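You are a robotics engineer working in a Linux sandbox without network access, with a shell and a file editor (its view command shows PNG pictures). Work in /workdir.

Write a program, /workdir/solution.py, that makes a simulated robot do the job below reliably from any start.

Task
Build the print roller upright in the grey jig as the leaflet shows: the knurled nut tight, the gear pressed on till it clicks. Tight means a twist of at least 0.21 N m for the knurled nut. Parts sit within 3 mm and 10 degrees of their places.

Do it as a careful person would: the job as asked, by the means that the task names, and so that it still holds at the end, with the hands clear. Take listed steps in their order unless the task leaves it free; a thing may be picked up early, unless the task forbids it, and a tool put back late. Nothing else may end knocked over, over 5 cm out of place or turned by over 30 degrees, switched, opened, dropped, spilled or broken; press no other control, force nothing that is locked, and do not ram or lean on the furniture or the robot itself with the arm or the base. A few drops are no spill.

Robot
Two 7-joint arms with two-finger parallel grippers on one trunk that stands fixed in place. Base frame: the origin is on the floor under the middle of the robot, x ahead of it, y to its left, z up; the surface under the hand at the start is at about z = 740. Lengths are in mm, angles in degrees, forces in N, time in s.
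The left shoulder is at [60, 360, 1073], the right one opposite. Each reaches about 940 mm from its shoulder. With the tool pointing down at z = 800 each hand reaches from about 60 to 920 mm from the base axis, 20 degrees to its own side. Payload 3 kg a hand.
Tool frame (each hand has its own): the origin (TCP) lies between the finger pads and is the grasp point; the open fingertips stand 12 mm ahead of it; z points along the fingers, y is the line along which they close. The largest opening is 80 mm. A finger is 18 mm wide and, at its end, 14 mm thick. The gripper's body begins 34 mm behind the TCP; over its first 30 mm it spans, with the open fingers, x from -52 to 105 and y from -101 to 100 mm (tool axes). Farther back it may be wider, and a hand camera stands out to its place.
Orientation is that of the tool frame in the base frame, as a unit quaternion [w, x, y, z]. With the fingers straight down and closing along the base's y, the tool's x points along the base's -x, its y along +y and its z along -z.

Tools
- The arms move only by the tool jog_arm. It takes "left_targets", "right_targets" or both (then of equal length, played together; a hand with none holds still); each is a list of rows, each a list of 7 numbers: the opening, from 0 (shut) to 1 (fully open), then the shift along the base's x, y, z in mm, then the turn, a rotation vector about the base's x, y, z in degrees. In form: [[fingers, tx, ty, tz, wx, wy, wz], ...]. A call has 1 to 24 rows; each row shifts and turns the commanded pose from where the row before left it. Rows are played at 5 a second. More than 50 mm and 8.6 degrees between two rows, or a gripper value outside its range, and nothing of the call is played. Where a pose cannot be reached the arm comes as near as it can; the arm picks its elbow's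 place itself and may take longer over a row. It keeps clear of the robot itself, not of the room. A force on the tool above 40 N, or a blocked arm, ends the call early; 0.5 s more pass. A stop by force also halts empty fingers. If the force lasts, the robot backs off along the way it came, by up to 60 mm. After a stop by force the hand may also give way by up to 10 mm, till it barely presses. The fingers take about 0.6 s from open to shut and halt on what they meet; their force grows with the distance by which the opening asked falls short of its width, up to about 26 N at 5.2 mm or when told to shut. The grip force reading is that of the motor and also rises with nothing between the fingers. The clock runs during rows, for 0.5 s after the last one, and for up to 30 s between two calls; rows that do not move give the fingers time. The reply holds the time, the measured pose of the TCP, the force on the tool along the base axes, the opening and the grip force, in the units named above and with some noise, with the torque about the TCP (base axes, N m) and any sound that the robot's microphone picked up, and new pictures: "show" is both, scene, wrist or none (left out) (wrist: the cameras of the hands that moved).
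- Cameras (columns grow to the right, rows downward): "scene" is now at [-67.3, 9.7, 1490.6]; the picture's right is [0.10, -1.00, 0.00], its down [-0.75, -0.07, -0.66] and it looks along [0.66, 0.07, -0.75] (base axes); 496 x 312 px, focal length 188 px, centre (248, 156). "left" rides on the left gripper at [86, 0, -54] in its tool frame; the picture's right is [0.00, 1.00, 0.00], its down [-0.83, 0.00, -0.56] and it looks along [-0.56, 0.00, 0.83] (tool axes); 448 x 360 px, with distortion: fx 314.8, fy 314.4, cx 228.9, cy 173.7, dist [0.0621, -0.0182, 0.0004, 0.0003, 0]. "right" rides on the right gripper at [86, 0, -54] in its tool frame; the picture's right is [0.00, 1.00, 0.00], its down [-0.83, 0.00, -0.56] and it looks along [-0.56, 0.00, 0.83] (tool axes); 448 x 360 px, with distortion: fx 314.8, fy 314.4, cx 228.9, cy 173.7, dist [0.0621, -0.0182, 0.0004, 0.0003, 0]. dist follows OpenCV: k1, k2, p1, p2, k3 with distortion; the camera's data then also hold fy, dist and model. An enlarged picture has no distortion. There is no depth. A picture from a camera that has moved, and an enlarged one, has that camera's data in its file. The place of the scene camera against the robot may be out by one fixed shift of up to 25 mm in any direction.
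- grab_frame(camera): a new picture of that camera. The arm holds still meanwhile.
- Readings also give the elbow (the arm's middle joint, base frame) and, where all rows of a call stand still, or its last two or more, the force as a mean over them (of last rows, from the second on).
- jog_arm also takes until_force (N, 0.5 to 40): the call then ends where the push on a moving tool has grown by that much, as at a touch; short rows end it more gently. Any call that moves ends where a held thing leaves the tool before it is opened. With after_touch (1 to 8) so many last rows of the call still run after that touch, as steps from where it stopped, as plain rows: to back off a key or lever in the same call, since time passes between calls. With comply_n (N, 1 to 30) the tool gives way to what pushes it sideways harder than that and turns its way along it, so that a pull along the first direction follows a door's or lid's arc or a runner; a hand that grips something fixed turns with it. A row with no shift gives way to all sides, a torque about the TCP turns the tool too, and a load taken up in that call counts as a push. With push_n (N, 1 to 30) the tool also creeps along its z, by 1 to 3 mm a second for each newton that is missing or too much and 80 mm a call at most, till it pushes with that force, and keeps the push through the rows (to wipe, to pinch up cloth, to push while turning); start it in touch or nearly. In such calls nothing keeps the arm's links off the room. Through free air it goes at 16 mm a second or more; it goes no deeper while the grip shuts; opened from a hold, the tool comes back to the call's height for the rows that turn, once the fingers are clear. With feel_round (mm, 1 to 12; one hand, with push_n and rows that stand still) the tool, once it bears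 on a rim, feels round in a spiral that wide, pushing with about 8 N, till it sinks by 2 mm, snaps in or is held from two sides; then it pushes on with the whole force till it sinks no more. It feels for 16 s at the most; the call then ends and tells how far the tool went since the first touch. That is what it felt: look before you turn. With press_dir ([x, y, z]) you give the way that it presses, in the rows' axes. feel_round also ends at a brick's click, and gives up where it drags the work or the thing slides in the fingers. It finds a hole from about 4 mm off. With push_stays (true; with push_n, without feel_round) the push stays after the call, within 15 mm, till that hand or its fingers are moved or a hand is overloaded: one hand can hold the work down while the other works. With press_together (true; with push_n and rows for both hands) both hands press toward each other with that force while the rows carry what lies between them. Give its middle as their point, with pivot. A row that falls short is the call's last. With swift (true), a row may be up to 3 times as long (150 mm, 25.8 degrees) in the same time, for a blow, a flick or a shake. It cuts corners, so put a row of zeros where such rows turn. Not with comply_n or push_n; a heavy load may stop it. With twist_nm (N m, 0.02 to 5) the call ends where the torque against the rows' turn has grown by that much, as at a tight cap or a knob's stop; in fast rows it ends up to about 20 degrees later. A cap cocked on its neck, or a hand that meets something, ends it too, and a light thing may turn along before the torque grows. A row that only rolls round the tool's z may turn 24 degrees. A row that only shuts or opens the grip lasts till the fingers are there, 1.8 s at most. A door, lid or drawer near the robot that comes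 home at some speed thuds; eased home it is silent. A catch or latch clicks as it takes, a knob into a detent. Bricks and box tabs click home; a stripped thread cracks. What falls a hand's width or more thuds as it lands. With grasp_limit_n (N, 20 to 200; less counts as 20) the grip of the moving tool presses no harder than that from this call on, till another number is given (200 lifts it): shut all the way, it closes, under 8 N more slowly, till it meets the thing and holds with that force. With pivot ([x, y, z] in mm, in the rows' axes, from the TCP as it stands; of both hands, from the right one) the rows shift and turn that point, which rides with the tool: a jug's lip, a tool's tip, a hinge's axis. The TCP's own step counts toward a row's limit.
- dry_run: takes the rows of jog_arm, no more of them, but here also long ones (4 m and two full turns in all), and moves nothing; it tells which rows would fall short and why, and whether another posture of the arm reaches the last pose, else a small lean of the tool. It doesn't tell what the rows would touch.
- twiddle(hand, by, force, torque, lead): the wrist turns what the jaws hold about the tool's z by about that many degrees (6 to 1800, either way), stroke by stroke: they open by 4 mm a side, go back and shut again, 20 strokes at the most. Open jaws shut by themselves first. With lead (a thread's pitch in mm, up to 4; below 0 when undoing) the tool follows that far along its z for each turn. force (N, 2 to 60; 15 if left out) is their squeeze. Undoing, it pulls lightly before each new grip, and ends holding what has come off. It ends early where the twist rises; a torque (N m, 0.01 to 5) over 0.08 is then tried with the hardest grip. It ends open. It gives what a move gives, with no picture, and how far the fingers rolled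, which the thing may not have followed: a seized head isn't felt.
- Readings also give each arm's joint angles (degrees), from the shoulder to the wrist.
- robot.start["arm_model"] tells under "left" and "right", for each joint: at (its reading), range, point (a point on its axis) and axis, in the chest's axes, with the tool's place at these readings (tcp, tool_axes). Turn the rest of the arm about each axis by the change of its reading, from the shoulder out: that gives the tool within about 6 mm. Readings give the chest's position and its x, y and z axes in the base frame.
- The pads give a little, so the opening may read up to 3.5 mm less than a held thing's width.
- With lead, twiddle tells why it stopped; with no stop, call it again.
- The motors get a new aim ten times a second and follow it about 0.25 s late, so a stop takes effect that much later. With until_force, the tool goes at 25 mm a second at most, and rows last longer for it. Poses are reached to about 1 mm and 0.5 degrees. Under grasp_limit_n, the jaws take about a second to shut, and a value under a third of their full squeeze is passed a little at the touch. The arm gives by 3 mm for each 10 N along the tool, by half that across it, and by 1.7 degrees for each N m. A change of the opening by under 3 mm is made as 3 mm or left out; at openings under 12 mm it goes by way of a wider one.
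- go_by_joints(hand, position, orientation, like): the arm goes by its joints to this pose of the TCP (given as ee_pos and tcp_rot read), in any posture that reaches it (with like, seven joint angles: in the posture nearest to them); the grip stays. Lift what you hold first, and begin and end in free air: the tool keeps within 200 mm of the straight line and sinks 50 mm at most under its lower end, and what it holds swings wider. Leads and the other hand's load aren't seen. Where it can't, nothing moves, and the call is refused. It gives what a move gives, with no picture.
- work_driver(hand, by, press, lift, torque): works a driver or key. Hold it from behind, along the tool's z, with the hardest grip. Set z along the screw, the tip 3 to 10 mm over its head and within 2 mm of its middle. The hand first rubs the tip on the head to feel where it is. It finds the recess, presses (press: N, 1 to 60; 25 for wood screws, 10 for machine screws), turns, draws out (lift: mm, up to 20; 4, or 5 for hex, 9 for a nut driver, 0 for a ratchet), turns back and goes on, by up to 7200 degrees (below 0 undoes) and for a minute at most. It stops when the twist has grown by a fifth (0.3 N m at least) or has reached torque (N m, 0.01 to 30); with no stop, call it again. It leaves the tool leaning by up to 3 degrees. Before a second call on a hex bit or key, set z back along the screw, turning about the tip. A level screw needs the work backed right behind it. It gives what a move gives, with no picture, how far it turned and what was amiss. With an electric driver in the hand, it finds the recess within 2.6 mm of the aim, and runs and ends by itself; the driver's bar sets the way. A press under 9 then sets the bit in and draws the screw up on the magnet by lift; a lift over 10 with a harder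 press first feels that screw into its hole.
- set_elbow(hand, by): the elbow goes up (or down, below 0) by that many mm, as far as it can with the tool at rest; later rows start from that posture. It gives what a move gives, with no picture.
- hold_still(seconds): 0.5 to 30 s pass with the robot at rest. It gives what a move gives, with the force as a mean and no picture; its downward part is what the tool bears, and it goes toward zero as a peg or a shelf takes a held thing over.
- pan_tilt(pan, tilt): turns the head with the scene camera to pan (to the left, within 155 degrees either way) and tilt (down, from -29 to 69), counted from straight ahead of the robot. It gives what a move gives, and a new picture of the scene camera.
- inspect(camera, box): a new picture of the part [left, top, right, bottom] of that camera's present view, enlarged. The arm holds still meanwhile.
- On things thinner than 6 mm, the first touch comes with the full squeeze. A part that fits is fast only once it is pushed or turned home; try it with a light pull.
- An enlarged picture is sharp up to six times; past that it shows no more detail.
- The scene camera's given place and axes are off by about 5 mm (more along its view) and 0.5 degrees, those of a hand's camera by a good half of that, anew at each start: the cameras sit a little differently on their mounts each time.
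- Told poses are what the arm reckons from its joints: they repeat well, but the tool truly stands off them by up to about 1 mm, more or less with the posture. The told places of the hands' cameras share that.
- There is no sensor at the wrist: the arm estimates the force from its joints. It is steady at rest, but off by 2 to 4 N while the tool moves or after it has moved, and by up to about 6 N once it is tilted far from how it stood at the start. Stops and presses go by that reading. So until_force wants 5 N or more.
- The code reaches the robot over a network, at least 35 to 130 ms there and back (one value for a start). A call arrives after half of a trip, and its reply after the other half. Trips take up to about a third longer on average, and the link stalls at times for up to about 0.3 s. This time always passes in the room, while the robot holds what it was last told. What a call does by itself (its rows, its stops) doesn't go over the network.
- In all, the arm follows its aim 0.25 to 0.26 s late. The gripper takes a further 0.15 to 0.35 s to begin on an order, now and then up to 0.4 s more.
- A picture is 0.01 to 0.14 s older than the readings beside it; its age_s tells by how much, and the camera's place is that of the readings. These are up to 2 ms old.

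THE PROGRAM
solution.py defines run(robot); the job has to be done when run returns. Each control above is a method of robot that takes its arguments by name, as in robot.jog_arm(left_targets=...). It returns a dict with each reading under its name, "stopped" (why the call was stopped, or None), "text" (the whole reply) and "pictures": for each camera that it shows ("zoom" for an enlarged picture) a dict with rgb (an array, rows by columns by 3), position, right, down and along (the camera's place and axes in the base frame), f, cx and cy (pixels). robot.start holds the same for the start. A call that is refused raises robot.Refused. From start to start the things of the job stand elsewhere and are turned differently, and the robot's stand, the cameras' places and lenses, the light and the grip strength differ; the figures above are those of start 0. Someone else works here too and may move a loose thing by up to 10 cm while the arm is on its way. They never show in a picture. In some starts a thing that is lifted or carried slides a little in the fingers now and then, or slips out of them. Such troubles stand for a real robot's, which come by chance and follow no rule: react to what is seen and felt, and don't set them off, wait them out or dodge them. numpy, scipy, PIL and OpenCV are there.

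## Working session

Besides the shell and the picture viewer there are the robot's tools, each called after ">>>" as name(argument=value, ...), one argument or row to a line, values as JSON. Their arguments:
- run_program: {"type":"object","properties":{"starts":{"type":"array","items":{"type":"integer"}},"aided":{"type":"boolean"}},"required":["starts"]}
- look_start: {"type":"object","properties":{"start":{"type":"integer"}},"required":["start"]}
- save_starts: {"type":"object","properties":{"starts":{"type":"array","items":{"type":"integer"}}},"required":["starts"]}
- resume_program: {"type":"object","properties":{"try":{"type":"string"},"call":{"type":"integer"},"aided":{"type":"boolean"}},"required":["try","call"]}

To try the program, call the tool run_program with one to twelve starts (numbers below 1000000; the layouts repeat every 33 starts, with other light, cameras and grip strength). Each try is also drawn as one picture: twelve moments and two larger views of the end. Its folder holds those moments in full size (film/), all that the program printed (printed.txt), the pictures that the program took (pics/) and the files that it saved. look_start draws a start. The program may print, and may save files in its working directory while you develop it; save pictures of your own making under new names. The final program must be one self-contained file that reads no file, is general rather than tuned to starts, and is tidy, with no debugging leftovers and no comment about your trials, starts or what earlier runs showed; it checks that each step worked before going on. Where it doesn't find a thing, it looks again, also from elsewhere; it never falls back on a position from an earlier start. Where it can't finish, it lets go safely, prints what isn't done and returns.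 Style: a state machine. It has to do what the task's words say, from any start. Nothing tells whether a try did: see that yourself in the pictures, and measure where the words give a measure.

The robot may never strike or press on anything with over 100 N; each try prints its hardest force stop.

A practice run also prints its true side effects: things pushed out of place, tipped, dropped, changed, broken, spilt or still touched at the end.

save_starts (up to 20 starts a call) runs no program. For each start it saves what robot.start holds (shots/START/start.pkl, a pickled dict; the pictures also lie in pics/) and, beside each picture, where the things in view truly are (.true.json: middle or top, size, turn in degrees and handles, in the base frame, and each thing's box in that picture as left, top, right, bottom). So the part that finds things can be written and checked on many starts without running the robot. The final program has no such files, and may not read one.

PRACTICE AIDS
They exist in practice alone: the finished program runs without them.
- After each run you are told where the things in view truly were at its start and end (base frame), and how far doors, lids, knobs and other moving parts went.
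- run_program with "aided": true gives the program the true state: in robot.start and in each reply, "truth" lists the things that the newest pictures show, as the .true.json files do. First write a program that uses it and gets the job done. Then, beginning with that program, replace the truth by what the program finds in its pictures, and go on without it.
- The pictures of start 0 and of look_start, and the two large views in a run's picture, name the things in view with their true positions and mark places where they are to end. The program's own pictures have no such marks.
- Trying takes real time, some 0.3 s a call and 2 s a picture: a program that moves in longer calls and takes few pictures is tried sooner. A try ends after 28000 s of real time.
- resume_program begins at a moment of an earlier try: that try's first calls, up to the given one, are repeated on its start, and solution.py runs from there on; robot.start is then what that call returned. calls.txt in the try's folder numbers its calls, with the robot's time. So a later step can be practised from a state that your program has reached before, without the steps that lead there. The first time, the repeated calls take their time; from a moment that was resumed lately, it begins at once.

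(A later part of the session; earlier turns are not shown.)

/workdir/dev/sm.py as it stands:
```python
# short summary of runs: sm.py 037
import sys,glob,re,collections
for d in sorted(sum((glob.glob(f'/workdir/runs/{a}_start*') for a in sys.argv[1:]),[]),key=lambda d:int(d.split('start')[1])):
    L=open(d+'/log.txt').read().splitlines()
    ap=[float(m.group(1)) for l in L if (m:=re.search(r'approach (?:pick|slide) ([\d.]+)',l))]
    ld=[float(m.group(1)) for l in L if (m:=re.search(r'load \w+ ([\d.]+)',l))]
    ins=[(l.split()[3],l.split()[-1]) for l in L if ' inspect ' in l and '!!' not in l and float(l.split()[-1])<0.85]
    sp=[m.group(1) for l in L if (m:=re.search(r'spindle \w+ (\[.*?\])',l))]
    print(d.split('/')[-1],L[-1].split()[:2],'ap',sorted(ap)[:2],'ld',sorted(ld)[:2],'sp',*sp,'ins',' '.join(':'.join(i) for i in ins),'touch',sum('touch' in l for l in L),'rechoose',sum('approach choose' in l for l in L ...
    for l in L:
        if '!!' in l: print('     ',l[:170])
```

```bash
cd /workdir && grep -v "travel\|feel" runs/038_start12/log.txt | cut -c1-230 | head -90
```

```text
23 37s survey [764.1 133.9 770. ] az-0.6 up[ 0.   0.  57.3] [858.1 313.9 740. ] az3.0 up[ 0.   0.  57.3] [('bea', [648, 127]), ('bea', [402, 191]), ('red', [583, 271]), ('whi', [561, 176]), ('red', [860, 193]), ('spi', [762, 270])
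30 61s socket [765.5 135.7 770. ] az-0.1 up[ 0.   0.  57.3] 0.99 [ 84.4  -3.4 -51.1]
30 61s choose 0 approach ('red ring', 'left', 'set aside', -6.3, '[860.2 193.1 755.4] az-30.0 up[ 12.8  -7.4 -55.3]') 12 5.3
35 78s   approach pick 1.0 [860.7 193.6 760. ] az-12.6 up[ 0.   0.  57.3] true [861.0, 194.0, 750.0] yaw -12.0 tilt 0
37 84s     grip 50.9 [ 0.6 -0.2 -3.9]
39 87s     go_by_joints {'hand': 'left', 'position': [600.3589660643639, -54.246578129535024, 826.1010287758484], 'orientation': [np.float64(0.020079691116483993), np.float64(0.9794757354064935), np.float64(-0.15438503260897254), 
41 90s choose 0 seek ('red ring', 'left', 'set aside', -6.3, '[860.7 193.6 755.4] az-30.3 up[ 12.8  -7.5 -55.3]') 11 0.0
44 93s choose 0 approach ('red ring', 'left', 'set aside', -8.9, '[776.5  75.4 754.5] az90.0 up[  0.   -0.  -57.3]') 12 4.7
47 102s !! approach the red ring isn't where it was
49 105s choose 0 seek ('red ring', 'left', 'set aside', -8.9, '[776.5  75.4 754.5] az90.0 up[  0.   -0.  -57.3]') 11 0.0
52 108s choose 0 approach ('red ring', 'left', 'set aside', -7.5, '[776.8  74.2 754.5] az-90.0 up[ -0.    0.  -57.3]') 12 4.9
55 120s !! approach the red ring isn't where it was
57 123s choose 0 seek ('red ring', 'left', 'set aside', -7.5, '[776.8  74.2 754.5] az-90.0 up[ -0.    0.  -57.3]') 11 0.0
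60 127s choose 0 approach ('blue ring', 'left', 'set aside', -9.1, '[828.5  12.  756.3] az20.0 up[ 25.3   9.2 -50.6]') 12 3.0
65 142s   approach pick 1.0 [829.   11.3 760. ] az-19.5 up[ 0.   0.  57.3] true [828.0, 12.0, 750.0] yaw -19.0 tilt 0
67 146s     grip 51.1 [ 0.5 -0.2 -2.9]
71 151s   load True 0.84 [ 1.9 -0.1 -4.1] [ 650.7 -104.   831.8] az-15.2 up[ 0.7  0.7 57.3] true [650.0, -104.0, 820.0] yaw -15.0 tilt 0
72 154s     jog_arm {'until_force': 8} {'stopped': 'stopped in row 7 (left hand): the held thing left the tool'} [650.6, -104.3, 803.6] [1.0, 0.5, -0.4] [0.13, 0.01, 0.1]
74 156s choose 0 seek ('blue ring', 'left', 'set aside', -9.1, '[829.   11.3 756.3] az19.1 up[ 25.4   8.8 -50.6]') 11 0.0
77 160s choose 0 approach ('red ring', 'left', 'set aside', -12.4, '[776.4  75.7 754.5] az90.0 up[  0.   -0.  -57.3]') 12 5.4
80 169s !! approach the red ring isn't where it was
82 172s choose 0 seek ('red ring', 'left', 'set aside', -12.4, '[776.4  75.7 754.5] az90.0 up[  0.   -0.  -57.3]') 11 0.0
85 175s choose 0 approach ('red ring', 'left', 'set aside', -10.5, '[776.3  74.2 754.5] az-90.0 up[ -0.    0.  -57.3]') 12 5.0
88 188s !! approach the red ring isn't where it was
90 190s choose 0 seek ('red ring', 'left', 'set aside', -10.5, '[776.3  74.2 754.5] az-90.0 up[ -0.    0.  -57.3]') 11 0.0
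93 194s choose 0 approach ('red ring', 'right', 'set aside', -14.4, '[776.4  65.4 756.3] az90.0 up[  0.   40.5 -40.5]') 12 5.0
99 213s   approach pick 0.86 [775.9  75.6 760. ] az-20.7 up[ 0.   0.  57.3] true [776.0, 77.0, 755.0] yaw -20.0 tilt 13
101 218s     grip 50.6 [10.4  0.5  3.6]
105 224s   load True 0.77 [14.1 -0.2  0. ] [574.6  -4.1 835.6] az75.0 up[-2.5 -9.1 56.5] true [575.0, -3.0, 826.0] yaw -15.0 tilt 13
106 230s     jog_arm {'until_force': 8} {'stopped': 'stopped in row 22 (right hand): touch'} [399.8, 280.0, 1100.6] [-0.8, -0.3, -0.7] [0.15, -0.02, -0.1]
107 231s     jog_arm {'until_force': 8} {'stopped': 'stopped in row 2 (right hand): touch'} [399.7, 280.1, 1100.6] [-0.5, -0.7, -0.4] [0.16, 0.06, -0.13]
110 236s choose 0 approach ('spindle', 'left', 'mount', -26.1, '[763.  269.3 770.8] az-0.2 up[  0.1  21.9 -52.9]') 12 1.8
116 249s   approach pick 0.96 [762.9 270.1 769. ] az0.0 up[ 0.   0.  57.3] true [763.0, 270.0, 769.0] yaw 0.0 tilt 90
118 254s     grip 17.3 [-0.5 -0.4  1.3]
124 268s   spindle True [1.0, 0.85] [-1.1  0.   0.2] [-1.9 -0.4  1.6] [765.6 134.9 878.6] az-168.5 up[-57.3   0.3  -0.2] true [765.0, 135.0, 880.0] yaw -1.0 tilt 0
131 282s   inspect 1 [765.5 135.5 777.1] az-0.1 up[ 0.   0.  57.3] 0.77
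131 282s choose 1 approach ('bearer disc', 'left', 'mount', -0.4, '[403.6 193.7 756.5] az-115.5 up[-15.8 -33.3 -43.9]') 11 1.6
137 292s   approach pick 1.0 [404.2 191.9 748. ] az-27.6 up[ 0.   0.  57.3] true [404.0, 192.0, 744.0] yaw -27.0 tilt 0
139 297s     grip 52.6 [-4.5  0.2  8.3]
144 304s   load True 0.9 [-4.  -0.1  8.1] [765.7 135.4 958.8] az-90.1 up[ 0.3 -0.7 57.3] true [765.0, 136.0, 954.0] yaw 0.0 tilt 0
152 319s   inspect 2 [765.6 134.9 784.6] az-90.1 up[ 0.   0.  57.3] 1.0
152 319s choose 2 approach ('red ring', 'left', 'mount', -0.2, '[575.7  -2.  756.5] az-105.0 up[ -9.5 -35.6 -43.9]') 10 1.4
158 328s   approach pick 0.99 [575.6  -4.3 760. ] az77.2 up[ 0.   0.  57.3] true [575.0, -5.0, 750.0] yaw -13.0 tilt 0
160 333s     grip 50.9 [ 4.4 -0.5 -2.1]
165 339s   load True 0.87 [ 5.7 -0.2 -2.5] [765.4 135.1 971. ] az-90.4 up[ 0.3 -0.2 57.3] true [765.0, 135.0, 960.0] yaw 0.0 tilt 0
173 354s   inspect 3 [765.4 134.8 806.4] az-90.1 up[ 0.   0.  57.3] 1.0
173 354s choose 3 approach ('white spacer', 'left', 'mount', 0.0, '[463.2  54.6 756.5] az-90.0 up[ -0.  -36.8 -43.9]') 9 2.4
178 363s   approach pick 1.0 [463.9  52.9 749. ] az0.0 up[ 0.   0.  57.3] true [463.0, 53.0, 744.0] yaw -32.0 tilt 0
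180 368s     grip 34.8 [-2.7  1.3  6.9]
185 374s   load True 0.95 [-2.4 -0.1  6.4] [766.9 135.9 960.2] az-90.3 up[-0.3 -0.8 57.3] true [766.0, 136.0, 955.0] yaw -32.0 tilt 0
193 390s   inspect 4 [765.1 135.8 813.6] az-90.1 up[ 0.   0.  57.3] 1.0
193 390s choose 4 approach ('blue ring', 'left', 'mount', -0.1, '[425.  -47.  756.5] az-96.1 up[ -3.9 -36.6 -43.9]') 8 1.6
198 398s   approach pick 0.99 [425.  -48.9 760. ] az-6.4 up[ 0.   0.  57.3] true [424.0, -49.0, 750.0] yaw -6.0 tilt 0
200 403s     grip 50.9 [ 4.4  0.2 -2.1]
205 410s   load True 0.88 [ 5.6 -0.1 -2.3] [765.7 134.4 970.9] az-90.1 up[-0.  -0.3 57.3] true [765.0, 135.0, 960.0] yaw 0.0 tilt 0
213 425s   inspect 5 [765.3 135.3 834.9] az-90.1 up[ 0.   0.  57.3] 1.0
213 425s choose 5 approach ('white spacer', 'left', 'mount', -0.5, '[560.9 178.5 756.5] az-60.0 up[ 18.4 -31.9 -43.9]') 7 1.7
219 435s   approach pick 1.0 [562.2 177.3 749. ] az0.0 up[ 0.   0.  57.3] true [562.0, 177.0, 744.0] yaw -31.0 tilt 0
221 440s     grip 35.0 [-3.1 -0.4  6.1]
226 446s   load True 0.95 [-2.4 -0.2  5.9] [764.9 134.8 960.5] az-90.1 up[-0.3 -0.7 57.3] true [765.0, 135.0, 955.0] yaw 29.0 tilt 0
234 460s   inspect 6 [766.  135.6 842. ] az-90.1 up[ 0.   0.  57.3] 1.0
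234 460s choose 6 approach ('red ring', 'left', 'mount', -2.8, '[584.4 269.5 756.5] az80.2 up[  6.3  36.3 -43.9]') 6 0.7
240 470s   approach pick 1.0 [584.1 271.7 760. ] az-11.6 up[ 0.   0.  57.3] true [584.0, 272.0, 750.0] yaw -11.0 tilt 0
242 476s     grip 50.9 [ 2.8 -0.4 -2.1]
243 477s     jog_arm {} {'stopped': 'stopped in row 5 (left hand): the held thing left the tool'} [583.6, 269.2, 813.3] [-1.4, -2.1, -0.7] [0.16, -0.13, -0.19]
245 480s choose 6 seek ('red ring', 'left', 'mount', -2.8, '[583.7 269.8 756.5] az78.4 up[  7.4  36.1 -43.9]') 5 0.0
248 483s choose 6 approach ('red ring', 'left', 'mount', -4.2, '[579.8 271.  756.5] az-13.4 up[ 35.8  -8.6 -43.9]') 6 0.7
253 494s   approach pick 0.97 [581.1 271.5 760. ] az-14.0 up[ 0.   0.  57.3] true [581.0, 271.0, 750.0] yaw -14.0 tilt 0
255 499s     grip 50.6 [ 4.   0.4 -0.8]
260 506s   load True 0.89 [ 5.5 -0.2 -1.2] [766.  134.3 971. ] az-89.7 up[ 0.2 -0.4 57.3] true [765.0, 135.0, 960.0] yaw 0.0 tilt 0
268 520s   inspect 7 [765.7 135.8 863.5] az-90.1 up[ 0.   0.  57.3] 1.0
268 520s choose 7 approach ('white spacer', 'left', 'mount', -1.5, '[812.8 -53.9 756.5] az0.0 up[ 36.8  -0.  -43.9]') 5 1.0
274 533s   approach pick 1.0 [815.1 -54.3 749. ] az0.0 up[ 0.   0.  57.3] true [815.0, -54.0, 744.0] yaw 0.0 tilt 0
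276 538s     grip 35.0 [-3.   0.1  6.8]
278 542s !! refused go_by_joints it found no way there; nothing moved {'position': array([ 765.6,  137.8, 1046.1]), 'like': array([ 6. , 33.1,  4.3, 80.8, 41.5, 65.3, 81.8])}
278 542s !! refused go_by_joints it found no way there; nothing moved {'position': array([813.9,  94.2, 950.9]), 'like': array([ 19.7,  45.1,  -0.8,  73.5,   2.9,  45.9, -19.3])}
280 546s !! refused go_by_joints it found no way there; nothing moved {'position': array([ 765.6,  137.8, 1046.1]), 'like': array([ 6. , 33.1,  4.3, 80.8, 41.5, 65.3, 81.8])}
285 552s   load True 0.94 [-2.1 -0.1  6.2] [765.4 135.2 960.2] az-90.4 up[-0.  -0.8 57.3] true [765.0, 135.0, 955.0] yaw -1.0 tilt 0
292 564s   inspect 8 [765.  135.4 871. ] az-90.1 up[ 0.   0.  57.3] 1.0
292 564s choose 8 approach ('blue ring', 'left', 'mount', -0.2, '[ 653.  -101.9  756.5] az-103.0 up[ -8.3 -35.9 -43.9]') 4 1.0
298 574s   approach pick 0.93 [ 652.8 -103.8  760. ] az-12.6 up[ 0.   0.  57.3] true [652.0, -104.0, 750.0] yaw -12.0 tilt 0
300 579s     grip 50.9 [ 4.1  0.1 -1.8]
305 584s   load True 0.89 [ 5.4 -0.1 -2.6] [766.2 135.1 971.7] az-89.7 up[ 0.1 -0.7 57.3] true [766.0, 136.0, 960.0] yaw 0.0 tilt 0
312 595s   inspect 9 [765.4 135.6 891.9] az-90.1 up[ 0.   0.  57.3] 0.88
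312 595s choose 9 approach ('bearer disc', 'left', 'mount', -2.4, '[648.4 124.6 756.5] az56.3 up[ 20.4  30.7 -43.9]') 3 0.8
318 606s   approach pick 1.0 [649.4 127.4 748. ] az-33.1 up[ 0.   0.  57.3] true [649.0, 128.0, 744.0] yaw -33.0 tilt 0
320 612s     grip 52.6 [-3.7  0.4  7.1]
321 613s     jog_arm {} {'stopped': 'stopped in row 5 (left hand): the held thing left the tool'} [648.2, 125.0, 803.8] [0.6, -3.2, -2.8] [0.49, -0.04, 0.12]
323 616s choose 9 seek ('bearer disc', 'left', 'mount', -2.4, '[648.3 125.7 756.5] az56.9 up[ 20.1  30.8 -43.9]') 2 0.0
326 619s choose 9 approach ('bearer disc', 'left', 'mount', -5.5, '[647.1 125.4 756.5] az57.4 up[ 19.8  31.  -43.9]') 3 0.9
```

>>> run_program(
  starts=[15,16,17,18,20,21,22,27,28,30,32],
  aided=true,
)

```text
start 15: the program ran to its end; ended at 839 s after 349 calls; force stops 0; side effects: none; picture: runs/039_start15/film.png
truly, at the start (base frame, mm): square spindle middle [763.0, 270.0, 769.0], turned 0.0 degrees; bearer disc middle [562.0, -166.0, 744.0], turned 179.0 degrees; red print ring middle [524.0, 186.0, 750.0], turned 149.0 degrees; white spacer middle [618.0, 277.0, 744.0], turned -155.0 degrees; blue print ring middle [401.0, 360.0, 750.0], turned -164.0 degrees; white spacer middle [618.0, 64.0, 744.0], turned -114.0 degrees; red print ring middle [855.0, 72.0, 750.0], turned -110.0 degrees; white spacer middle [707.0, -93.0, 744.0], turned 22.0 degrees; blue print ring middle [633.0, 197.0, 750.0], turned 180.0 degrees; bearer disc middle [504.0, 63.0, 744.0], turned -52.0 degrees; knurled nut middle [733.0, 9.0, 746.0], turned 108.0 degrees; black drive gear middle [383.0, 159.0, 745.0], turned 57.0 degrees
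truly, at the end (base frame, mm): square spindle middle [765.0, 135.0, 840.0], turned 1.0 degrees; bearer disc middle [765.0, 135.0, 780.0], turned 179.0 degrees; red print ring middle [765.0, 135.0, 852.0], turned 179.0 degrees; blue print ring middle [765.0, 135.0, 823.0], turned 0.0 degrees; red print ring middle [765.0, 135.0, 794.0], turned -89.0 degrees; blue print ring middle [765.0, 135.0, 881.0], turned 178.0 degrees; bearer disc middle [765.0, 135.0, 895.0], turned -2.0 degrees; knurled nut middle [765.0, 135.0, 905.0], turned -97.0 degrees; black drive gear middle [765.0, 135.0, 921.0], turned -146.0 degrees
The print roller is built.

start 16: the program ran to its end; ended at 828 s after 371 calls; force stops 0; side effects: none; picture: runs/039_start16/film.png
truly, at the start (base frame, mm): square spindle middle [713.0, 370.0, 769.0], turned 0.0 degrees; bearer disc middle [466.0, 207.0, 744.0], turned 131.0 degrees; red print ring middle [553.0, 296.0, 750.0], turned -82.0 degrees; white spacer middle [399.0, 391.0, 744.0], turned -131.0 degrees; blue print ring middle [395.0, 24.0, 750.0], turned -12.0 degrees; white spacer middle [758.0, 138.0, 744.0], turned 80.0 degrees; red print ring middle [816.0, 219.0, 750.0], turned 104.0 degrees; white spacer middle [589.0, 219.0, 744.0], turned 169.0 degrees; blue print ring middle [565.0, 77.0, 750.0], turned 79.0 degrees; bearer disc middle [315.0, 248.0, 744.0], turned 3.0 degrees; knurled nut middle [818.0, 289.0, 746.0], turned -173.0 degrees; black drive gear middle [686.0, 89.0, 745.0], turned -106.0 degrees; leaflet middle [680.0, 520.0, 873.0], turned 1.0 degrees
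truly, at the end (base frame, mm): square spindle middle [715.0, 235.0, 840.0], turned 1.0 degrees; bearer disc middle [715.0, 235.0, 895.0], turned 89.0 degrees; red print ring middle [715.0, 235.0, 852.0], turned -180.0 degrees; blue print ring middle [715.0, 235.0, 881.0], turned -91.0 degrees; red print ring middle [715.0, 235.0, 794.0], turned -179.0 degrees; blue print ring middle [715.0, 235.0, 823.0], turned 91.0 degrees; bearer disc middle [715.0, 235.0, 780.0], turned 1.0 degrees; knurled nut middle [715.0, 235.0, 905.0], turned 169.0 degrees; black drive gear middle [715.0, 235.0, 921.0], turned -128.0 degrees
pick: the blue ring slipped out of the fingers
The print roller is built.

start 17: the program ran to its end; ended at 877 s after 408 calls; force stops 0; side effects: none; picture: runs/039_start17/film.png
truly, at the start (base frame, mm): square spindle middle [713.0, 270.0, 769.0], turned 0.0 degrees; bearer disc middle [309.0, 154.0, 744.0], turned 54.0 degrees; red print ring middle [537.0, -148.0, 750.0], turned 89.0 degrees; white spacer middle [391.0, 137.0, 744.0], turned 61.0 degrees; blue print ring middle [626.0, 58.0, 750.0], turned 86.0 degrees; white spacer middle [495.0, 240.0, 744.0], turned -145.0 degrees; red print ring middle [590.0, 154.0, 750.0], turned 155.0 degrees; white spacer middle [705.0, -45.0, 744.0], turned -163.0 degrees; blue print ring middle [812.0, 49.0, 750.0], turned -27.0 degrees; bearer disc middle [445.0, 347.0, 744.0], turned -87.0 degrees; knurled nut middle [557.0, 39.0, 746.0], turned -33.0 degrees; black drive gear middle [390.0, -86.0, 745.0], turned 59.0 degrees; leaflet middle [729.0, 426.0, 873.0], turned -1.0 degrees
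truly, at the end (base frame, mm): square spindle middle [715.0, 135.0, 840.0], turned 0.0 degrees; bearer disc middle [715.0, 135.0, 895.0], turned 87.0 degrees; red print ring middle [715.0, 135.0, 794.0], turned 180.0 degrees; blue print ring middle [715.0, 135.0, 881.0], turned 87.0 degrees; red print ring middle [715.0, 135.0, 852.0], turned 179.0 degrees; blue print ring middle [715.0, 135.0, 823.0], turned -1.0 degrees; bearer disc middle [715.0, 135.0, 780.0], turned -90.0 degrees; knurled nut middle [715.0, 135.0, 905.0], turned -65.0 degrees; black drive gear middle [715.0, 135.0, 921.0], turned 70.0 degrees
pick: the blue ring slipped out of the fingers
pick: the red ring slipped out of the fingers
pick: the white spacer slipped out of the fingers
pick: the blue ring slipped out of the fingers
mount: the gear slipped out of the fingers
The print roller is built.

start 18: the program ran to its end; ended at 815 s after 359 calls; force stops 0; side effects: none; picture: runs/039_start18/film.png
truly, at the start (base frame, mm): square spindle middle [713.0, 320.0, 769.0], turned 0.0 degrees; bearer disc middle [556.0, -68.0, 744.0], turned -173.0 degrees; red print ring middle [397.0, 127.0, 750.0], turned 62.0 degrees; white spacer middle [570.0, 275.0, 744.0], turned -178.0 degrees; blue print ring middle [621.0, 122.0, 750.0], turned -140.0 degrees; white spacer middle [629.0, 217.0, 744.0], turned 12.0 degrees; red print ring middle [638.0, -14.0, 750.0], turned -105.0 degrees; white spacer middle [814.0, 182.0, 744.0], turned -93.0 degrees; blue print ring middle [845.0, 49.0, 750.0], turned -74.0 degrees; bearer disc middle [499.0, 70.0, 744.0], turned 60.0 degrees; knurled nut middle [449.0, 238.0, 746.0], turned 100.0 degrees; black drive gear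 middle [290.0, -19.0, 745.0], turned -17.0 degrees; leaflet middle [667.0, 472.0, 873.0], turned 0.0 degrees
truly, at the end (base frame, mm): square spindle middle [715.0, 185.0, 840.0], turned 1.0 degrees; bearer disc middle [715.0, 185.0, 780.0], turned -179.0 degrees; red print ring middle [715.0, 185.0, 852.0], turned 89.0 degrees; blue print ring middle [715.0, 186.0, 823.0], turned -90.0 degrees; red print ring middle [715.0, 186.0, 794.0], turned -89.0 degrees; blue print ring middle [715.0, 185.0, 881.0], turned -2.0 degrees; bearer disc middle [715.0, 185.0, 895.0], turned 88.0 degrees; knurled nut middle [715.0, 185.0, 905.0], turned -138.0 degrees; black drive gear middle [715.0, 185.0, 921.0], turned -19.0 degrees; leaflet middle [667.0, 472.0, 873.0], turned 0.0 degrees
The print roller is built.

start 20: the program ran to its end; ended at 879 s after 382 calls; force stops 0; side effects: none; picture: runs/039_start20/film.png
truly, at the start (base frame, mm): square spindle middle [713.0, 370.0, 769.0], turned 0.0 degrees; bearer disc middle [506.0, 103.0, 744.0], turned 117.0 degrees; red print ring middle [447.0, 425.0, 750.0], turned -178.0 degrees; white spacer middle [585.0, 392.0, 744.0], turned 177.0 degrees; blue print ring middle [322.0, 240.0, 750.0], turned -99.0 degrees; white spacer middle [391.0, 120.0, 744.0], turned 102.0 degrees; red print ring middle [637.0, 18.0, 750.0], turned 74.0 degrees; white spacer middle [607.0, 168.0, 744.0], turned 129.0 degrees; blue print ring middle [773.0, 35.0, 750.0], turned 105.0 degrees; bearer disc middle [417.0, 267.0, 744.0], turned -11.0 degrees; knurled nut middle [432.0, 179.0, 746.0], turned 178.0 degrees; black drive gear middle [311.0, 130.0, 745.0], turned -151.0 degrees; leaflet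 middle [715.0, 529.0, 873.0], turned 0.0 degrees
truly, at the end (base frame, mm): square spindle middle [715.0, 235.0, 840.0], turned 1.0 degrees; bearer disc middle [715.0, 235.0, 780.0], turned 91.0 degrees; red print ring middle [715.0, 235.0, 852.0], turned 179.0 degrees; blue print ring middle [715.0, 235.0, 881.0], turned -92.0 degrees; red print ring middle [715.0, 235.0, 794.0], turned 91.0 degrees; blue print ring middle [715.0, 235.0, 823.0], turned -180.0 degrees; bearer disc middle [715.0, 235.0, 895.0], turned -92.0 degrees; knurled nut middle [715.0, 235.0, 905.0], turned 142.0 degrees; black drive gear middle [715.0, 235.0, 921.0], turned 52.0 degrees
pick: the fingers closed to 0 mm, not on the white spacer
pick: the blue ring slipped out of the fingers
The print roller is built.

start 21: the program ran to its end; ended at 888 s after 399 calls; force stops 0; side effects: none; picture: runs/039_start21/film.png
truly, at the start (base frame, mm): square spindle middle [713.0, 370.0, 769.0], turned 0.0 degrees; bearer disc middle [588.0, 299.0, 744.0], turned -51.0 degrees; red print ring middle [401.0, 299.0, 750.0], turned 173.0 degrees; white spacer middle [590.0, -16.0, 744.0], turned 19.0 degrees; blue print ring middle [429.0, 170.0, 750.0], turned 28.0 degrees; white spacer middle [598.0, 125.0, 744.0], turned 6.0 degrees; red print ring middle [811.0, 106.0, 750.0], turned -170.0 degrees; white spacer middle [873.0, 348.0, 744.0], turned -116.0 degrees; blue print ring middle [735.0, 16.0, 750.0], turned 68.0 degrees; bearer disc middle [485.0, 295.0, 744.0], turned -123.0 degrees; knurled nut middle [535.0, 194.0, 746.0], turned 78.0 degrees; black drive gear middle [325.0, 180.0, 745.0], turned 159.0 degrees; leaflet middle [715.0, 529.0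, 873.0], turned 0.0 degrees
truly, at the end (base frame, mm): square spindle middle [715.0, 235.0, 840.0], turned 1.0 degrees; bearer disc middle [715.0, 235.0, 895.0], turned -3.0 degrees; red print ring middle [715.0, 235.0, 794.0], turned -179.0 degrees; blue print ring middle [715.0, 235.0, 823.0], turned 0.0 degrees; red print ring middle [715.0, 235.0, 852.0], turned -91.0 degrees; blue print ring middle [715.0, 235.0, 881.0], turned 88.0 degrees; bearer disc middle [715.0, 234.0, 780.0], turned -179.0 degrees; knurled nut middle [715.0, 235.0, 905.0], turned 60.0 degrees; black drive gear middle [715.0, 235.0, 921.0], turned -20.0 degrees
mount: the bearer disc slipped out of the fingers
mount: the bearer disc slipped out of the fingers
pick: the fingers closed to 0 mm, not on the white spacer
The print roller is built.

start 22: the program ran to its end; ended at 866 s after 385 calls; force stops 0; side effects: none; picture: runs/039_start22/film.png
truly, at the start (base frame, mm): square spindle middle [713.0, 270.0, 769.0], turned 0.0 degrees; bearer disc middle [479.0, 42.0, 744.0], turned -70.0 degrees; red print ring middle [355.0, 161.0, 750.0], turned -60.0 degrees; white spacer middle [353.0, 47.0, 744.0], turned -134.0 degrees; blue print ring middle [273.0, 187.0, 750.0], turned -174.0 degrees; white spacer middle [478.0, 291.0, 744.0], turned 178.0 degrees; red print ring middle [835.0, 134.0, 750.0], turned -168.0 degrees; white spacer middle [801.0, 51.0, 744.0], turned 28.0 degrees; blue print ring middle [721.0, -21.0, 750.0], turned 170.0 degrees; bearer disc middle [570.0, 209.0, 744.0], turned 163.0 degrees; knurled nut middle [585.0, 22.0, 746.0], turned -77.0 degrees; black drive gear middle [375.0, 338.0, 745.0], turned -173.0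 degrees; leaflet middle [782.0, 410.0, 873.0], turned 2.0 degrees
truly, at the end (base frame, mm): square spindle middle [715.0, 135.0, 840.0], turned 1.0 degrees; bearer disc middle [715.0, 135.0, 895.0], turned -91.0 degrees; red print ring middle [715.0, 135.0, 794.0], turned -89.0 degrees; blue print ring middle [715.0, 135.0, 823.0], turned -179.0 degrees; red print ring middle [715.0, 135.0, 852.0], turned -90.0 degrees; blue print ring middle [715.0, 135.0, 881.0], turned -91.0 degrees; bearer disc middle [715.0, 135.0, 780.0], turned -179.0 degrees; knurled nut middle [715.0, 135.0, 905.0], turned -93.0 degrees; black drive gear middle [715.0, 135.0, 921.0], turned 178.0 degrees
pick: the fingers closed to 0 mm, not on the blue ring
The print roller is built.

start 27: the program ran to its end; ended at 917 s after 405 calls; force stops 0; side effects: none; picture: runs/039_start27/film.png
truly, at the start (base frame, mm): square spindle middle [713.0, 320.0, 769.0], turned 0.0 degrees; bearer disc middle [466.0, 67.0, 744.0], turned -111.0 degrees; red print ring middle [316.0, 403.0, 750.0], turned -91.0 degrees; white spacer middle [509.0, 330.0, 744.0], turned 133.0 degrees; blue print ring middle [577.0, 164.0, 750.0], turned 97.0 degrees; white spacer middle [660.0, 260.0, 744.0], turned -48.0 degrees; red print ring middle [838.0, 92.0, 750.0], turned 0.0 degrees; white spacer middle [855.0, 8.0, 744.0], turned 141.0 degrees; blue print ring middle [675.0, 42.0, 750.0], turned -18.0 degrees; bearer disc middle [336.0, 37.0, 744.0], turned -6.0 degrees; knurled nut middle [435.0, 448.0, 746.0], turned 116.0 degrees; black drive gear middle [549.0, 241.0, 745.0], turned 32.0 degrees; leaflet middle [715.0, 479.0, 873.0], turned 0.0 degrees
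truly, at the end (base frame, mm): square spindle middle [715.0, 185.0, 840.0], turned 1.0 degrees; bearer disc middle [715.0, 185.0, 895.0], turned -90.0 degrees; red print ring middle [715.0, 185.0, 794.0], turned -179.0 degrees; blue print ring middle [715.0, 185.0, 823.0], turned 92.0 degrees; red print ring middle [715.0, 185.0, 852.0], turned 90.0 degrees; blue print ring middle [715.0, 185.0, 881.0], turned 0.0 degrees; bearer disc middle [715.0, 185.0, 780.0], turned 2.0 degrees; knurled nut middle [715.0, 185.0, 905.0], turned -100.0 degrees; black drive gear middle [715.0, 185.0, 921.0], turned 16.0 degrees
pick: the fingers don't get down beside the white spacer
approach: the white spacer isn't where it was
pick: the left arm was stopped: stopped in row 1 (left hand): the arm was blocked (forearm on something outside); the commanded pose is now the measured one
The print roller is built.

start 28: the program ran to its end; ended at 894 s after 390 calls; force stops 1, the hardest at 40 N; side effects: none; picture: runs/039_start28/film.png
truly, at the start (base frame, mm): square spindle middle [713.0, 320.0, 769.0], turned 0.0 degrees; bearer disc middle [597.0, 225.0, 744.0], turned 18.0 degrees; red print ring middle [559.0, 137.0, 750.0], turned -67.0 degrees; white spacer middle [292.0, 211.0, 744.0], turned -91.0 degrees; blue print ring middle [714.0, -17.0, 750.0], turned -3.0 degrees; white spacer middle [384.0, 19.0, 744.0], turned -68.0 degrees; red print ring middle [823.0, 176.0, 750.0], turned -126.0 degrees; white spacer middle [831.0, 100.0, 744.0], turned 176.0 degrees; blue print ring middle [553.0, -13.0, 750.0], turned -158.0 degrees; bearer disc middle [423.0, 113.0, 744.0], turned -148.0 degrees; knurled nut middle [796.0, -13.0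, 746.0], turned -51.0 degrees; black drive gear middle [532.0, 366.0, 745.0], turned 141.0 degrees; leaflet middle [812.0, 460.0, 873.0], turned 3.0 degrees
truly, at the end (base frame, mm): square spindle middle [715.0, 185.0, 840.0], turned 1.0 degrees; bearer disc middle [715.0, 185.0, 895.0], turned 87.0 degrees; red print ring middle [715.0, 185.0, 852.0], turned -92.0 degrees; blue print ring middle [715.0, 185.0, 881.0], turned 87.0 degrees; red print ring middle [716.0, 185.0, 794.0], turned 180.0 degrees; blue print ring middle [716.0, 185.0, 823.0], turned 180.0 degrees; bearer disc middle [715.0, 185.0, 780.0], turned -180.0 degrees; knurled nut middle [715.0, 185.0, 905.0], turned -81.0 degrees; black drive gear middle [715.0, 185.0, 921.0], turned 53.0 degrees
pick: the fingers closed to 0 mm, not on the white spacer
set_aside: the left arm was stopped: stopped in row 1 (left hand): the force on the tool passed its limit at 40 N (the readings are from after the stop); the commanded pose is now the measured one
The print roller is built.

start 30: the program ran to its end; ended at 830 s after 360 calls; force stops 0; side effects: none; picture: runs/039_start30/film.png
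truly, at the start (base frame, mm): square spindle middle [763.0, 320.0, 769.0], turned 0.0 degrees; bearer disc middle [743.0, 8.0, 744.0], turned -145.0 degrees; red print ring middle [436.0, 125.0, 750.0], turned -95.0 degrees; white spacer middle [564.0, 162.0, 744.0], turned 137.0 degrees; blue print ring middle [661.0, -84.0, 750.0], turned 113.0 degrees; white spacer middle [636.0, 23.0, 744.0], turned -95.0 degrees; red print ring middle [637.0, 245.0, 750.0], turned 141.0 degrees; white spacer middle [871.0, 121.0, 744.0], turned 109.0 degrees; blue print ring middle [653.0, 138.0, 750.0], turned -115.0 degrees; bearer disc middle [385.0, 226.0, 744.0], turned -63.0 degrees; knurled nut middle [880.0, 238.0, 746.0], turned -51.0 degrees; black drive gear middle [395.0, -7.0, 745.0], turned -46.0 degrees
truly, at the end (base frame, mm): square spindle middle [765.0, 185.0, 840.0], turned 1.0 degrees; bearer disc middle [765.0, 185.0, 780.0], turned -89.0 degrees; red print ring middle [765.0, 185.0, 794.0], turned -89.0 degrees; blue print ring middle [765.0, 185.0, 881.0], turned 178.0 degrees; red print ring middle [765.0, 184.0, 852.0], turned 179.0 degrees; blue print ring middle [765.0, 185.0, 823.0], turned -90.0 degrees; bearer disc middle [765.0, 185.0, 895.0], turned -93.0 degrees; knurled nut middle [765.0, 185.0, 905.0], turned -173.0 degrees; black drive gear middle [765.0, 185.0, 921.0], turned -56.0 degrees
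The print roller is built.

start 32: the program ran to its end; ended at 876 s after 380 calls; force stops 0; side effects: none; picture: runs/039_start32/film.png
truly, at the start (base frame, mm): square spindle middle [713.0, 320.0, 769.0], turned 0.0 degrees; bearer disc middle [607.0, -97.0, 744.0], turned -38.0 degrees; red print ring middle [511.0, 164.0, 750.0], turned -66.0 degrees; white spacer middle [392.0, 270.0, 744.0], turned 143.0 degrees; blue print ring middle [620.0, 172.0, 750.0], turned -135.0 degrees; white spacer middle [446.0, -22.0, 744.0], turned -107.0 degrees; red print ring middle [825.0, 180.0, 750.0], turned 165.0 degrees; white spacer middle [682.0, 18.0, 744.0], turned -148.0 degrees; blue print ring middle [818.0, 10.0, 750.0], turned 134.0 degrees; bearer disc middle [316.0, 305.0, 744.0], turned -110.0 degrees; knurled nut middle [828.0, 314.0, 746.0], turned 147.0 degrees; black drive gear middle [553.0, 316.0, 745.0], turned -169.0 degrees; leaflet middle [681.0, 481.0, 873.0], turned 0.0 degrees
truly, at the end (base frame, mm): square spindle middle [715.0, 185.0, 840.0], turned 0.0 degrees; bearer disc middle [715.0, 185.0, 780.0], turned 0.0 degrees; red print ring middle [715.0, 185.0, 852.0], turned -92.0 degrees; blue print ring middle [715.0, 186.0, 823.0], turned -91.0 degrees; red print ring middle [715.0, 185.0, 794.0], turned 180.0 degrees; blue print ring middle [715.0, 185.0, 881.0], turned 177.0 degrees; bearer disc middle [715.0, 185.0, 895.0], turned 177.0 degrees; knurled nut middle [715.0, 185.0, 905.0], turned 66.0 degrees; black drive gear middle [715.0, 185.0, 921.0], turned -2.0 degrees; leaflet middle [681.0, 481.0, 873.0], turned 0.0 degrees
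approach: the red ring isn't where it was
The print roller is built.
```

```bash
cd /workdir; python dev/sm.py 039 | grep -v refused
```

```text
039_start15 ['349', '839s'] ap [0.88, 0.89] ld [0.78, 0.8] sp [0.97, 0.87] ins 1:0.75 10:0.58 11:0.56 touch 2 rechoose 0 tw 7 6 heard ['snap']
039_start16 ['371', '828s'] ap [0.89, 0.9] ld [0.75, 0.81] sp [0.88, 0.76] ins 1:0.79 10:0.56 11:0.75 touch 1 rechoose 0 tw 7 6 heard ['snap']
039_start17 ['408', '877s'] ap [0.9, 0.91] ld [0.78, 0.79] sp [0.96, 0.71] ins 1:0.75 10:0.65 11:0.62 touch 1 rechoose 0 tw 7 6 heard ['thud', 'snap']
      374 827s !! travel the gear slipped out of the fingers
039_start18 ['359', '815s'] ap [0.93, 0.94] ld [0.79, 0.81] sp [0.93, 0.75] ins 1:0.81 10:0.65 11:0.71 touch 3 rechoose 0 tw 7 6 heard ['snap']
039_start20 ['382', '879s'] ap [0.89, 0.89] ld [0.69, 0.83] sp [0.99, 0.85] ins 1:0.73 10:0.52 11:0.58 touch 2 rechoose 0 tw 7 6 heard ['snap']
      98 205s !! grip the fingers closed to 0 mm, not on the white spacer
039_start21 ['399', '888s'] ap [0.74, 0.81] ld [0.74, 0.76] sp [0.93, 0.87] ins 1:0.71 10:0.67 11:0.6 touch 1 rechoose 0 tw 7 6 heard ['thud', 'thud', 'snap']
      77 163s !! travel the bearer disc slipped out of the fingers
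      91 188s !! travel the bearer disc slipped out of the fingers
      164 314s !! grip the fingers closed to 0 mm, not on the white spacer
039_start22 ['385', '866s'] ap [0.9, 0.91] ld [0.66, 0.74] sp [0.88, 0.73] ins 1:0.75 10:0.62 11:0.65 touch 2 rechoose 0 tw 7 6 heard ['snap']
      231 441s !! grip the fingers closed to 0 mm, not on the blue ring
039_start27 ['405', '917s'] ap [0.84, 0.88] ld [0.61, 0.82] sp [0.82, 0.71] ins 10:0.58 11:0.73 touch 4 rechoose 0 tw 7 6 heard ['snap']
      162 314s !! approach the white spacer isn't where it was
      287 534s !! grip the left arm was stopped: stopped in row 1 (left hand): the arm was blocked (forearm on something outside); the commanded pose is now the measured one
039_start28 ['390', '894s'] ap [0.82, 0.91] ld [0.72, 0.74] sp [0.84, 0.62] ins 1:0.77 10:0.56 11:0.67 touch 2 rechoose 0 tw 7 6 heard ['snap']
      130 274s !! grip the fingers closed to 0 mm, not on the white spacer
039_start30 ['360', '830s'] ap [0.75, 0.94] ld [0.78, 0.82] sp [0.95, 0.78] ins 1:0.79 10:0.58 11:0.77 touch 2 rechoose 0 tw 7 6 heard ['snap']
039_start32 ['380', '876s'] ap [0.86, 0.87] ld [0.67, 0.75] sp [0.99, 0.82] ins 1:0.75 10:0.5 11:0.52 touch 4 rechoose 0 tw 7 6 heard ['snap']
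      32 81s !! approach the red ring isn't where it was
```

```bash
cd /workdir && grep -n -B10 -A12 "forearm" runs/039_start27/log.txt | cut -c1-260 | head -40; head -3 runs/039_start27/log.txt | cut -c1-300; grep survey runs/039_start27/log.txt | cut -c1-200
```

```text
134-271 501s     feel 0.9 [434.1 446.8 755.8]
135-272 503s     grip 30.4 [-1.  -0.5  4. ]
136-274 507s     travel left 2 [423.7 295.9 825.9] [   6    4    7  159 -117   30  -23] [ 1  0 -1  0  0  0  0] 0.1
137-276 508s   load True 0.84 [-0.5 -0.1  3.8] [425.5 297.  822.6] az30.0 up[ 0.4  0.1 57.3] true [425.0, 297.0, 816.0] yaw 16.0 tilt 0
138-277 514s     jog_arm {'until_force': 8} {'stopped': 'stopped in row 21 (left hand): touch'} [423.3, 296.2, 756.1] [-1.8, 0.0, -3.3] [-0.11, -0.66, -0.08]
139-277 514s     feel 1.2 [423.3 296.2 756.1]
140-280 519s choose 10 approach ('knurled nut', 'left', 'mount', -4.0, '[425.  296.5 754.5] az-51.0 up[ -0.   -0.  -57.3]') 2 1.1
141-281 525s     travel left 2 [425.2 297.1 824.8] [ -71   19   70  157  -50   23 -185] [-1  0  0  0  0  0  0] 0.2
142-285 530s   approach pick 1.0 [424.7 296.2 752. ] az30.0 up[ 0.   0.  57.3] true [425.0, 297.0, 746.0] yaw 16.0 tilt 0
143-286 533s     feel 1.9 [424.5 295.6 756.3]
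144:287 534s     jog_arm {} {'stopped': 'stopped in row 1 (left hand): the arm was blocked (forearm on something outside)'} [424.4, 295.1, 756.0] [-1.8, -1.2, -2.4] [0.06, -0.22, 0.05]
145:287 534s !! grip the left arm was stopped: stopped in row 1 (left hand): the arm was blocked (forearm on something outside); the commanded pose is now the measured one
146-289 538s choose 10 seek ('knurled nut', 'left', 'mount', -4.0, '[424.7 296.2 754.5] az-51.0 up[ -0.   -0.  -57.3]') 1 0.0
147-291 546s     travel left 3 [ 424.3  337.  1070.3] [-10 -28   0 149  34  70  63] [0 0 0 0 0 0 0] 0.3
148-293 548s choose 10 approach ('knurled nut', 'left', 'set aside', -6.3, '[423.1 296.8 755.4] az120.0 up[ -7.4  12.8 -55.3]') 2 1.0
149-294 552s     travel left 2 [423.2 297.2 825.3] [  4   6   7 154 -23  31 -27] [-4  0  4  0 -1  0  0] 0.1
150-298 557s   approach pick 1.0 [423.3 298.  752. ] az0.0 up[ 0.   0.  57.3] true [424.0, 298.0, 746.0] yaw 16.0 tilt 0
151-299 561s     feel 1.6 [423.6 297.6 756.9]
152-300 563s     grip 30.4 [-0.8 -0.1  4.7]
153-302 570s     travel left 2 [400.2 221.3 826.8] [ 14   6   9 152 -11  36 -11] [-1  0  1  0  0  0  0] 0.1
154-304 571s   load True 0.82 [-0.8 -0.1  5. ] [399.8 221.7 821.5] az134.9 up[-0.4  0.1 57.3] true [400.0, 221.0, 816.0] yaw 31.0 tilt 0
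155-305 576s     feel 0.5 [399.9 221.5 756.8]
156-308 581s choose 10 approach ('knurled nut', 'left', 'mount', -4.0, '[399.7 221.6 754.5] az-72.0 up[ -0.   -0.  -57.3]') 2 0.9
157-309 587s     travel left 2 [399.7 222.  824.3] [ -63   24   73  157  -58   27 -189] [0 0 0 0 0 0 0] 0.2
3 5s     travel right 2 [ 399.6 -430.6 1100. ] [ -9 -37  -2 149  -1  68 -10] [0 0 0 0 0 0 0] 0.1
4 7s     travel left 2 [ 439.5  320.2 1070.1] [  1  -6   3 124   2  96   3] [0 0 0 0 0 0 0] 0.1
7 10s     travel left 2 [ 440.    -0.1 1070.1] [ 13  14  25 101  14  93  36] [ 1  0 -1  0  0  0  0] 0.1
23 33s survey [714.2 184.  770. ] az-0.6 up[ 0.   0.  57.3] [715.1 384.  740. ] az0.0 up[ 0.   0.  57.3] [('blu', [575, 163]), ('whi', [659, 260]), ('whi', [509, 331]), ('knu', [436, 448]), ('gea', [5
```

```bash
cd /workdir && for s in 039_start20 039_start21 039_start22 039_start28 038_start7 038_start9; do echo == $s; grep -v travel runs/$s/log.txt | grep -B4 -A4 "closed to 0" | cut -c1-220; done
```

```text
== 039_start20
91 190s   inspect 3 [715.  234.4 805.4] az89.9 up[ 0.   0.  57.3] 1.0
91 190s choose 3 approach ('white spacer', 'left', 'mount', 0.0, '[391.1 118.  756.5] az90.0 up[  0.   36.8 -43.9]') 9 2.1
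96 200s   approach pick 1.0 [390.5 119.5 749. ] az0.0 up[ 0.   0.  57.3] true [391.0, 120.0, 744.0] yaw 12.0 tilt 0
97 203s     feel 0.7 [391.  117.1 756.2]
98 205s !! grip the fingers closed to 0 mm, not on the white spacer
100 208s choose 3 seek ('white spacer', 'left', 'mount', 0.0, '[390.5 117.5 756.5] az90.0 up[  0.   36.8 -43.9]') 8 0.0
103 212s choose 3 approach ('white spacer', 'left', 'mount', 0.0, '[363.8  27.1 756.5] az90.0 up[  0.   36.8 -43.9]') 9 1.9
108 221s   approach pick 1.0 [362.4  29.6 749. ] az0.0 up[ 0.   0.  57.3] true [363.0, 29.0, 744.0] yaw 12.0 tilt 0
109 224s     feel 0.8 [362.4  28.3 756.7]
== 039_start21
157 299s   inspect 5 [715.7 236.5 834.7] az90.0 up[ 0.   0.  57.3] 1.0
157 299s choose 5 approach ('white spacer', 'left', 'mount', 0.0, '[477.1  43.1 756.5] az90.0 up[  0.   36.8 -43.9]') 7 2.3
162 309s   approach pick 0.98 [475.3  45.  749. ] az0.0 up[ 0.   0.  57.3] true [475.0, 44.0, 744.0] yaw -26.0 tilt 0
163 312s     feel 0.9 [475.3  42.7 755.6]
164 314s !! grip the fingers closed to 0 mm, not on the white spacer
166 317s choose 5 seek ('white spacer', 'left', 'mount', 0.0, '[475.3  43.  756.5] az90.0 up[  0.   36.8 -43.9]') 6 0.0
172 323s choose 5 approach ('white spacer', 'left', 'mount', 0.0, '[592.5 -15.3 756.5] az90.0 up[  0.   36.8 -43.9]') 7 1.8
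177 332s   approach pick 1.0 [590.8 -14.9 749. ] az0.0 up[ 0.   0.  57.3] true [590.0, -16.0, 744.0] yaw 19.0 tilt 0
178 335s     feel 0.8 [590.2 -16.6 756.9]
== 039_start22
223 425s   inspect 8 [715.2 135.9 870.4] az89.9 up[ 0.   0.  57.3] 1.0
223 425s choose 8 approach ('blue ring', 'left', 'mount', -4.6, '[719.  -22.  756.5] az-10.9 up[ 36.2  -7.  -43.9]') 4 0.9
229 435s   approach pick 0.91 [721.  -21.7 760. ] az-9.3 up[ 0.   0.  57.3] true [721.0, -21.0, 750.0] yaw -10.0 tilt 0
230 439s     feel 0.3 [719.2 -21.4 756.7]
231 441s !! grip the fingers closed to 0 mm, not on the blue ring
233 444s choose 8 seek ('blue ring', 'left', 'mount', -4.6, '[719.  -21.4 756.5] az-9.3 up[ 36.4  -5.9 -43.9]') 3 0.0
236 447s choose 8 approach ('blue ring', 'left', 'mount', -2.0, '[799.  -76.9 756.5] az-8.7 up[ 36.4  -5.6 -43.9]') 4 0.8
241 455s   approach pick 0.91 [800.3 -76.5 760. ] az-9.1 up[ 0.   0.  57.3] true [800.0, -76.0, 750.0] yaw -9.0 tilt 0
242 458s     feel 1.0 [798.5 -75.7 757.4]
== 039_start28
123 258s   inspect 3 [714.6 186.  805.8] az90.2 up[ 0.   0.  57.3] 1.0
123 258s choose 3 approach ('white spacer', 'left', 'mount', 0.0, '[384.7  16.5 756.5] az90.0 up[  0.   36.8 -43.9]') 9 3.4
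128 269s   approach pick 1.0 [384.2  20.2 749. ] az0.0 up[ 0.   0.  57.3] true [384.0, 19.0, 744.0] yaw 22.0 tilt 0
129 272s     feel 1.2 [384.9  17.4 757.1]
130 274s !! grip the fingers closed to 0 mm, not on the white spacer
132 277s choose 3 seek ('white spacer', 'left', 'mount', 0.0, '[384.2  18.2 756.5] az90.0 up[  0.   36.8 -43.9]') 8 0.0
135 280s choose 3 approach ('white spacer', 'left', 'mount', 0.0, '[ 448.9 -107.5  756.5] az90.0 up[  0.   36.8 -43.9]') 9 3.4
141 293s   approach pick 1.0 [ 450.3 -105.9  749. ] az0.0 up[ 0.   0.  57.3] true [450.0, -107.0, 744.0] yaw -20.0 tilt 0
142 296s     feel 1.0 [ 450.2 -108.   755.5]
== 038_start7
43 93s     feel 1.0 [376.  169.9 754.8]
46 98s choose 0 approach ('red ring', 'left', 'set aside', -6.2, '[830.7 198.8 754.5] az-10.0 up[ -0.   -0.  -57.3]') 12 4.8
52 116s   approach pick 0.99 [832.3 197.7 760. ] az5.7 up[ 0.   0.  57.3] true [831.0, 197.0, 750.0] yaw 6.0 tilt 0
53 119s     feel 0.1 [832.2 197.6 754.6]
54 121s !! grip the fingers closed to 0 mm, not on the red ring
56 125s choose 0 seek ('red ring', 'left', 'set aside', -6.2, '[832.3 197.7 754.5] az-9.4 up[ -0.   -0.  -57.3]') 11 0.0
59 128s choose 0 approach ('red ring', 'left', 'set aside', -6.3, '[844.6 121.9 755.4] az0.0 up[ 14.8  -0.  -55.3]') 12 4.5
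64 140s   approach pick 0.99 [842.4 121.6 760. ] az8.9 up[ 0.   0.  57.3] true [841.0, 121.0, 750.0] yaw 8.0 tilt 0
65 143s     feel 0.5 [842.7 121.6 755. ]
== 038_start9
224 395s   inspect 8 [715.2 185.  870.9] az89.7 up[ 0.   0.  57.3] 1.0
224 395s choose 8 approach ('blue ring', 'left', 'mount', -4.3, '[721.5  68.8 756.5] az90.7 up[ -0.4  36.8 -43.9]') 4 0.7
229 402s   approach pick 0.97 [721.2  71.7 760. ] az0.6 up[ 0.   0.  57.3] true [721.0, 71.0, 750.0] yaw 1.0 tilt 0
230 405s     feel 1.1 [721.2  69.4 755.4]
231 407s !! grip the fingers closed to 0 mm, not on the blue ring
233 410s choose 8 seek ('blue ring', 'left', 'mount', -4.3, '[721.2  69.7 756.5] az90.6 up[ -0.4  36.8 -43.9]') 3 0.0
236 413s choose 8 approach ('blue ring', 'left', 'set aside', -6.6, '[801.   62.6 756.3] az40.0 up[ 20.6  17.3 -50.6]') 4 0.8
241 421s   approach pick 0.94 [799.8  62.9 760. ] az-7.1 up[ 0.   0.  57.3] true [799.0, 63.0, 750.0] yaw -7.0 tilt 0
242 424s     feel 0.9 [800.   63.7 756.7]
```

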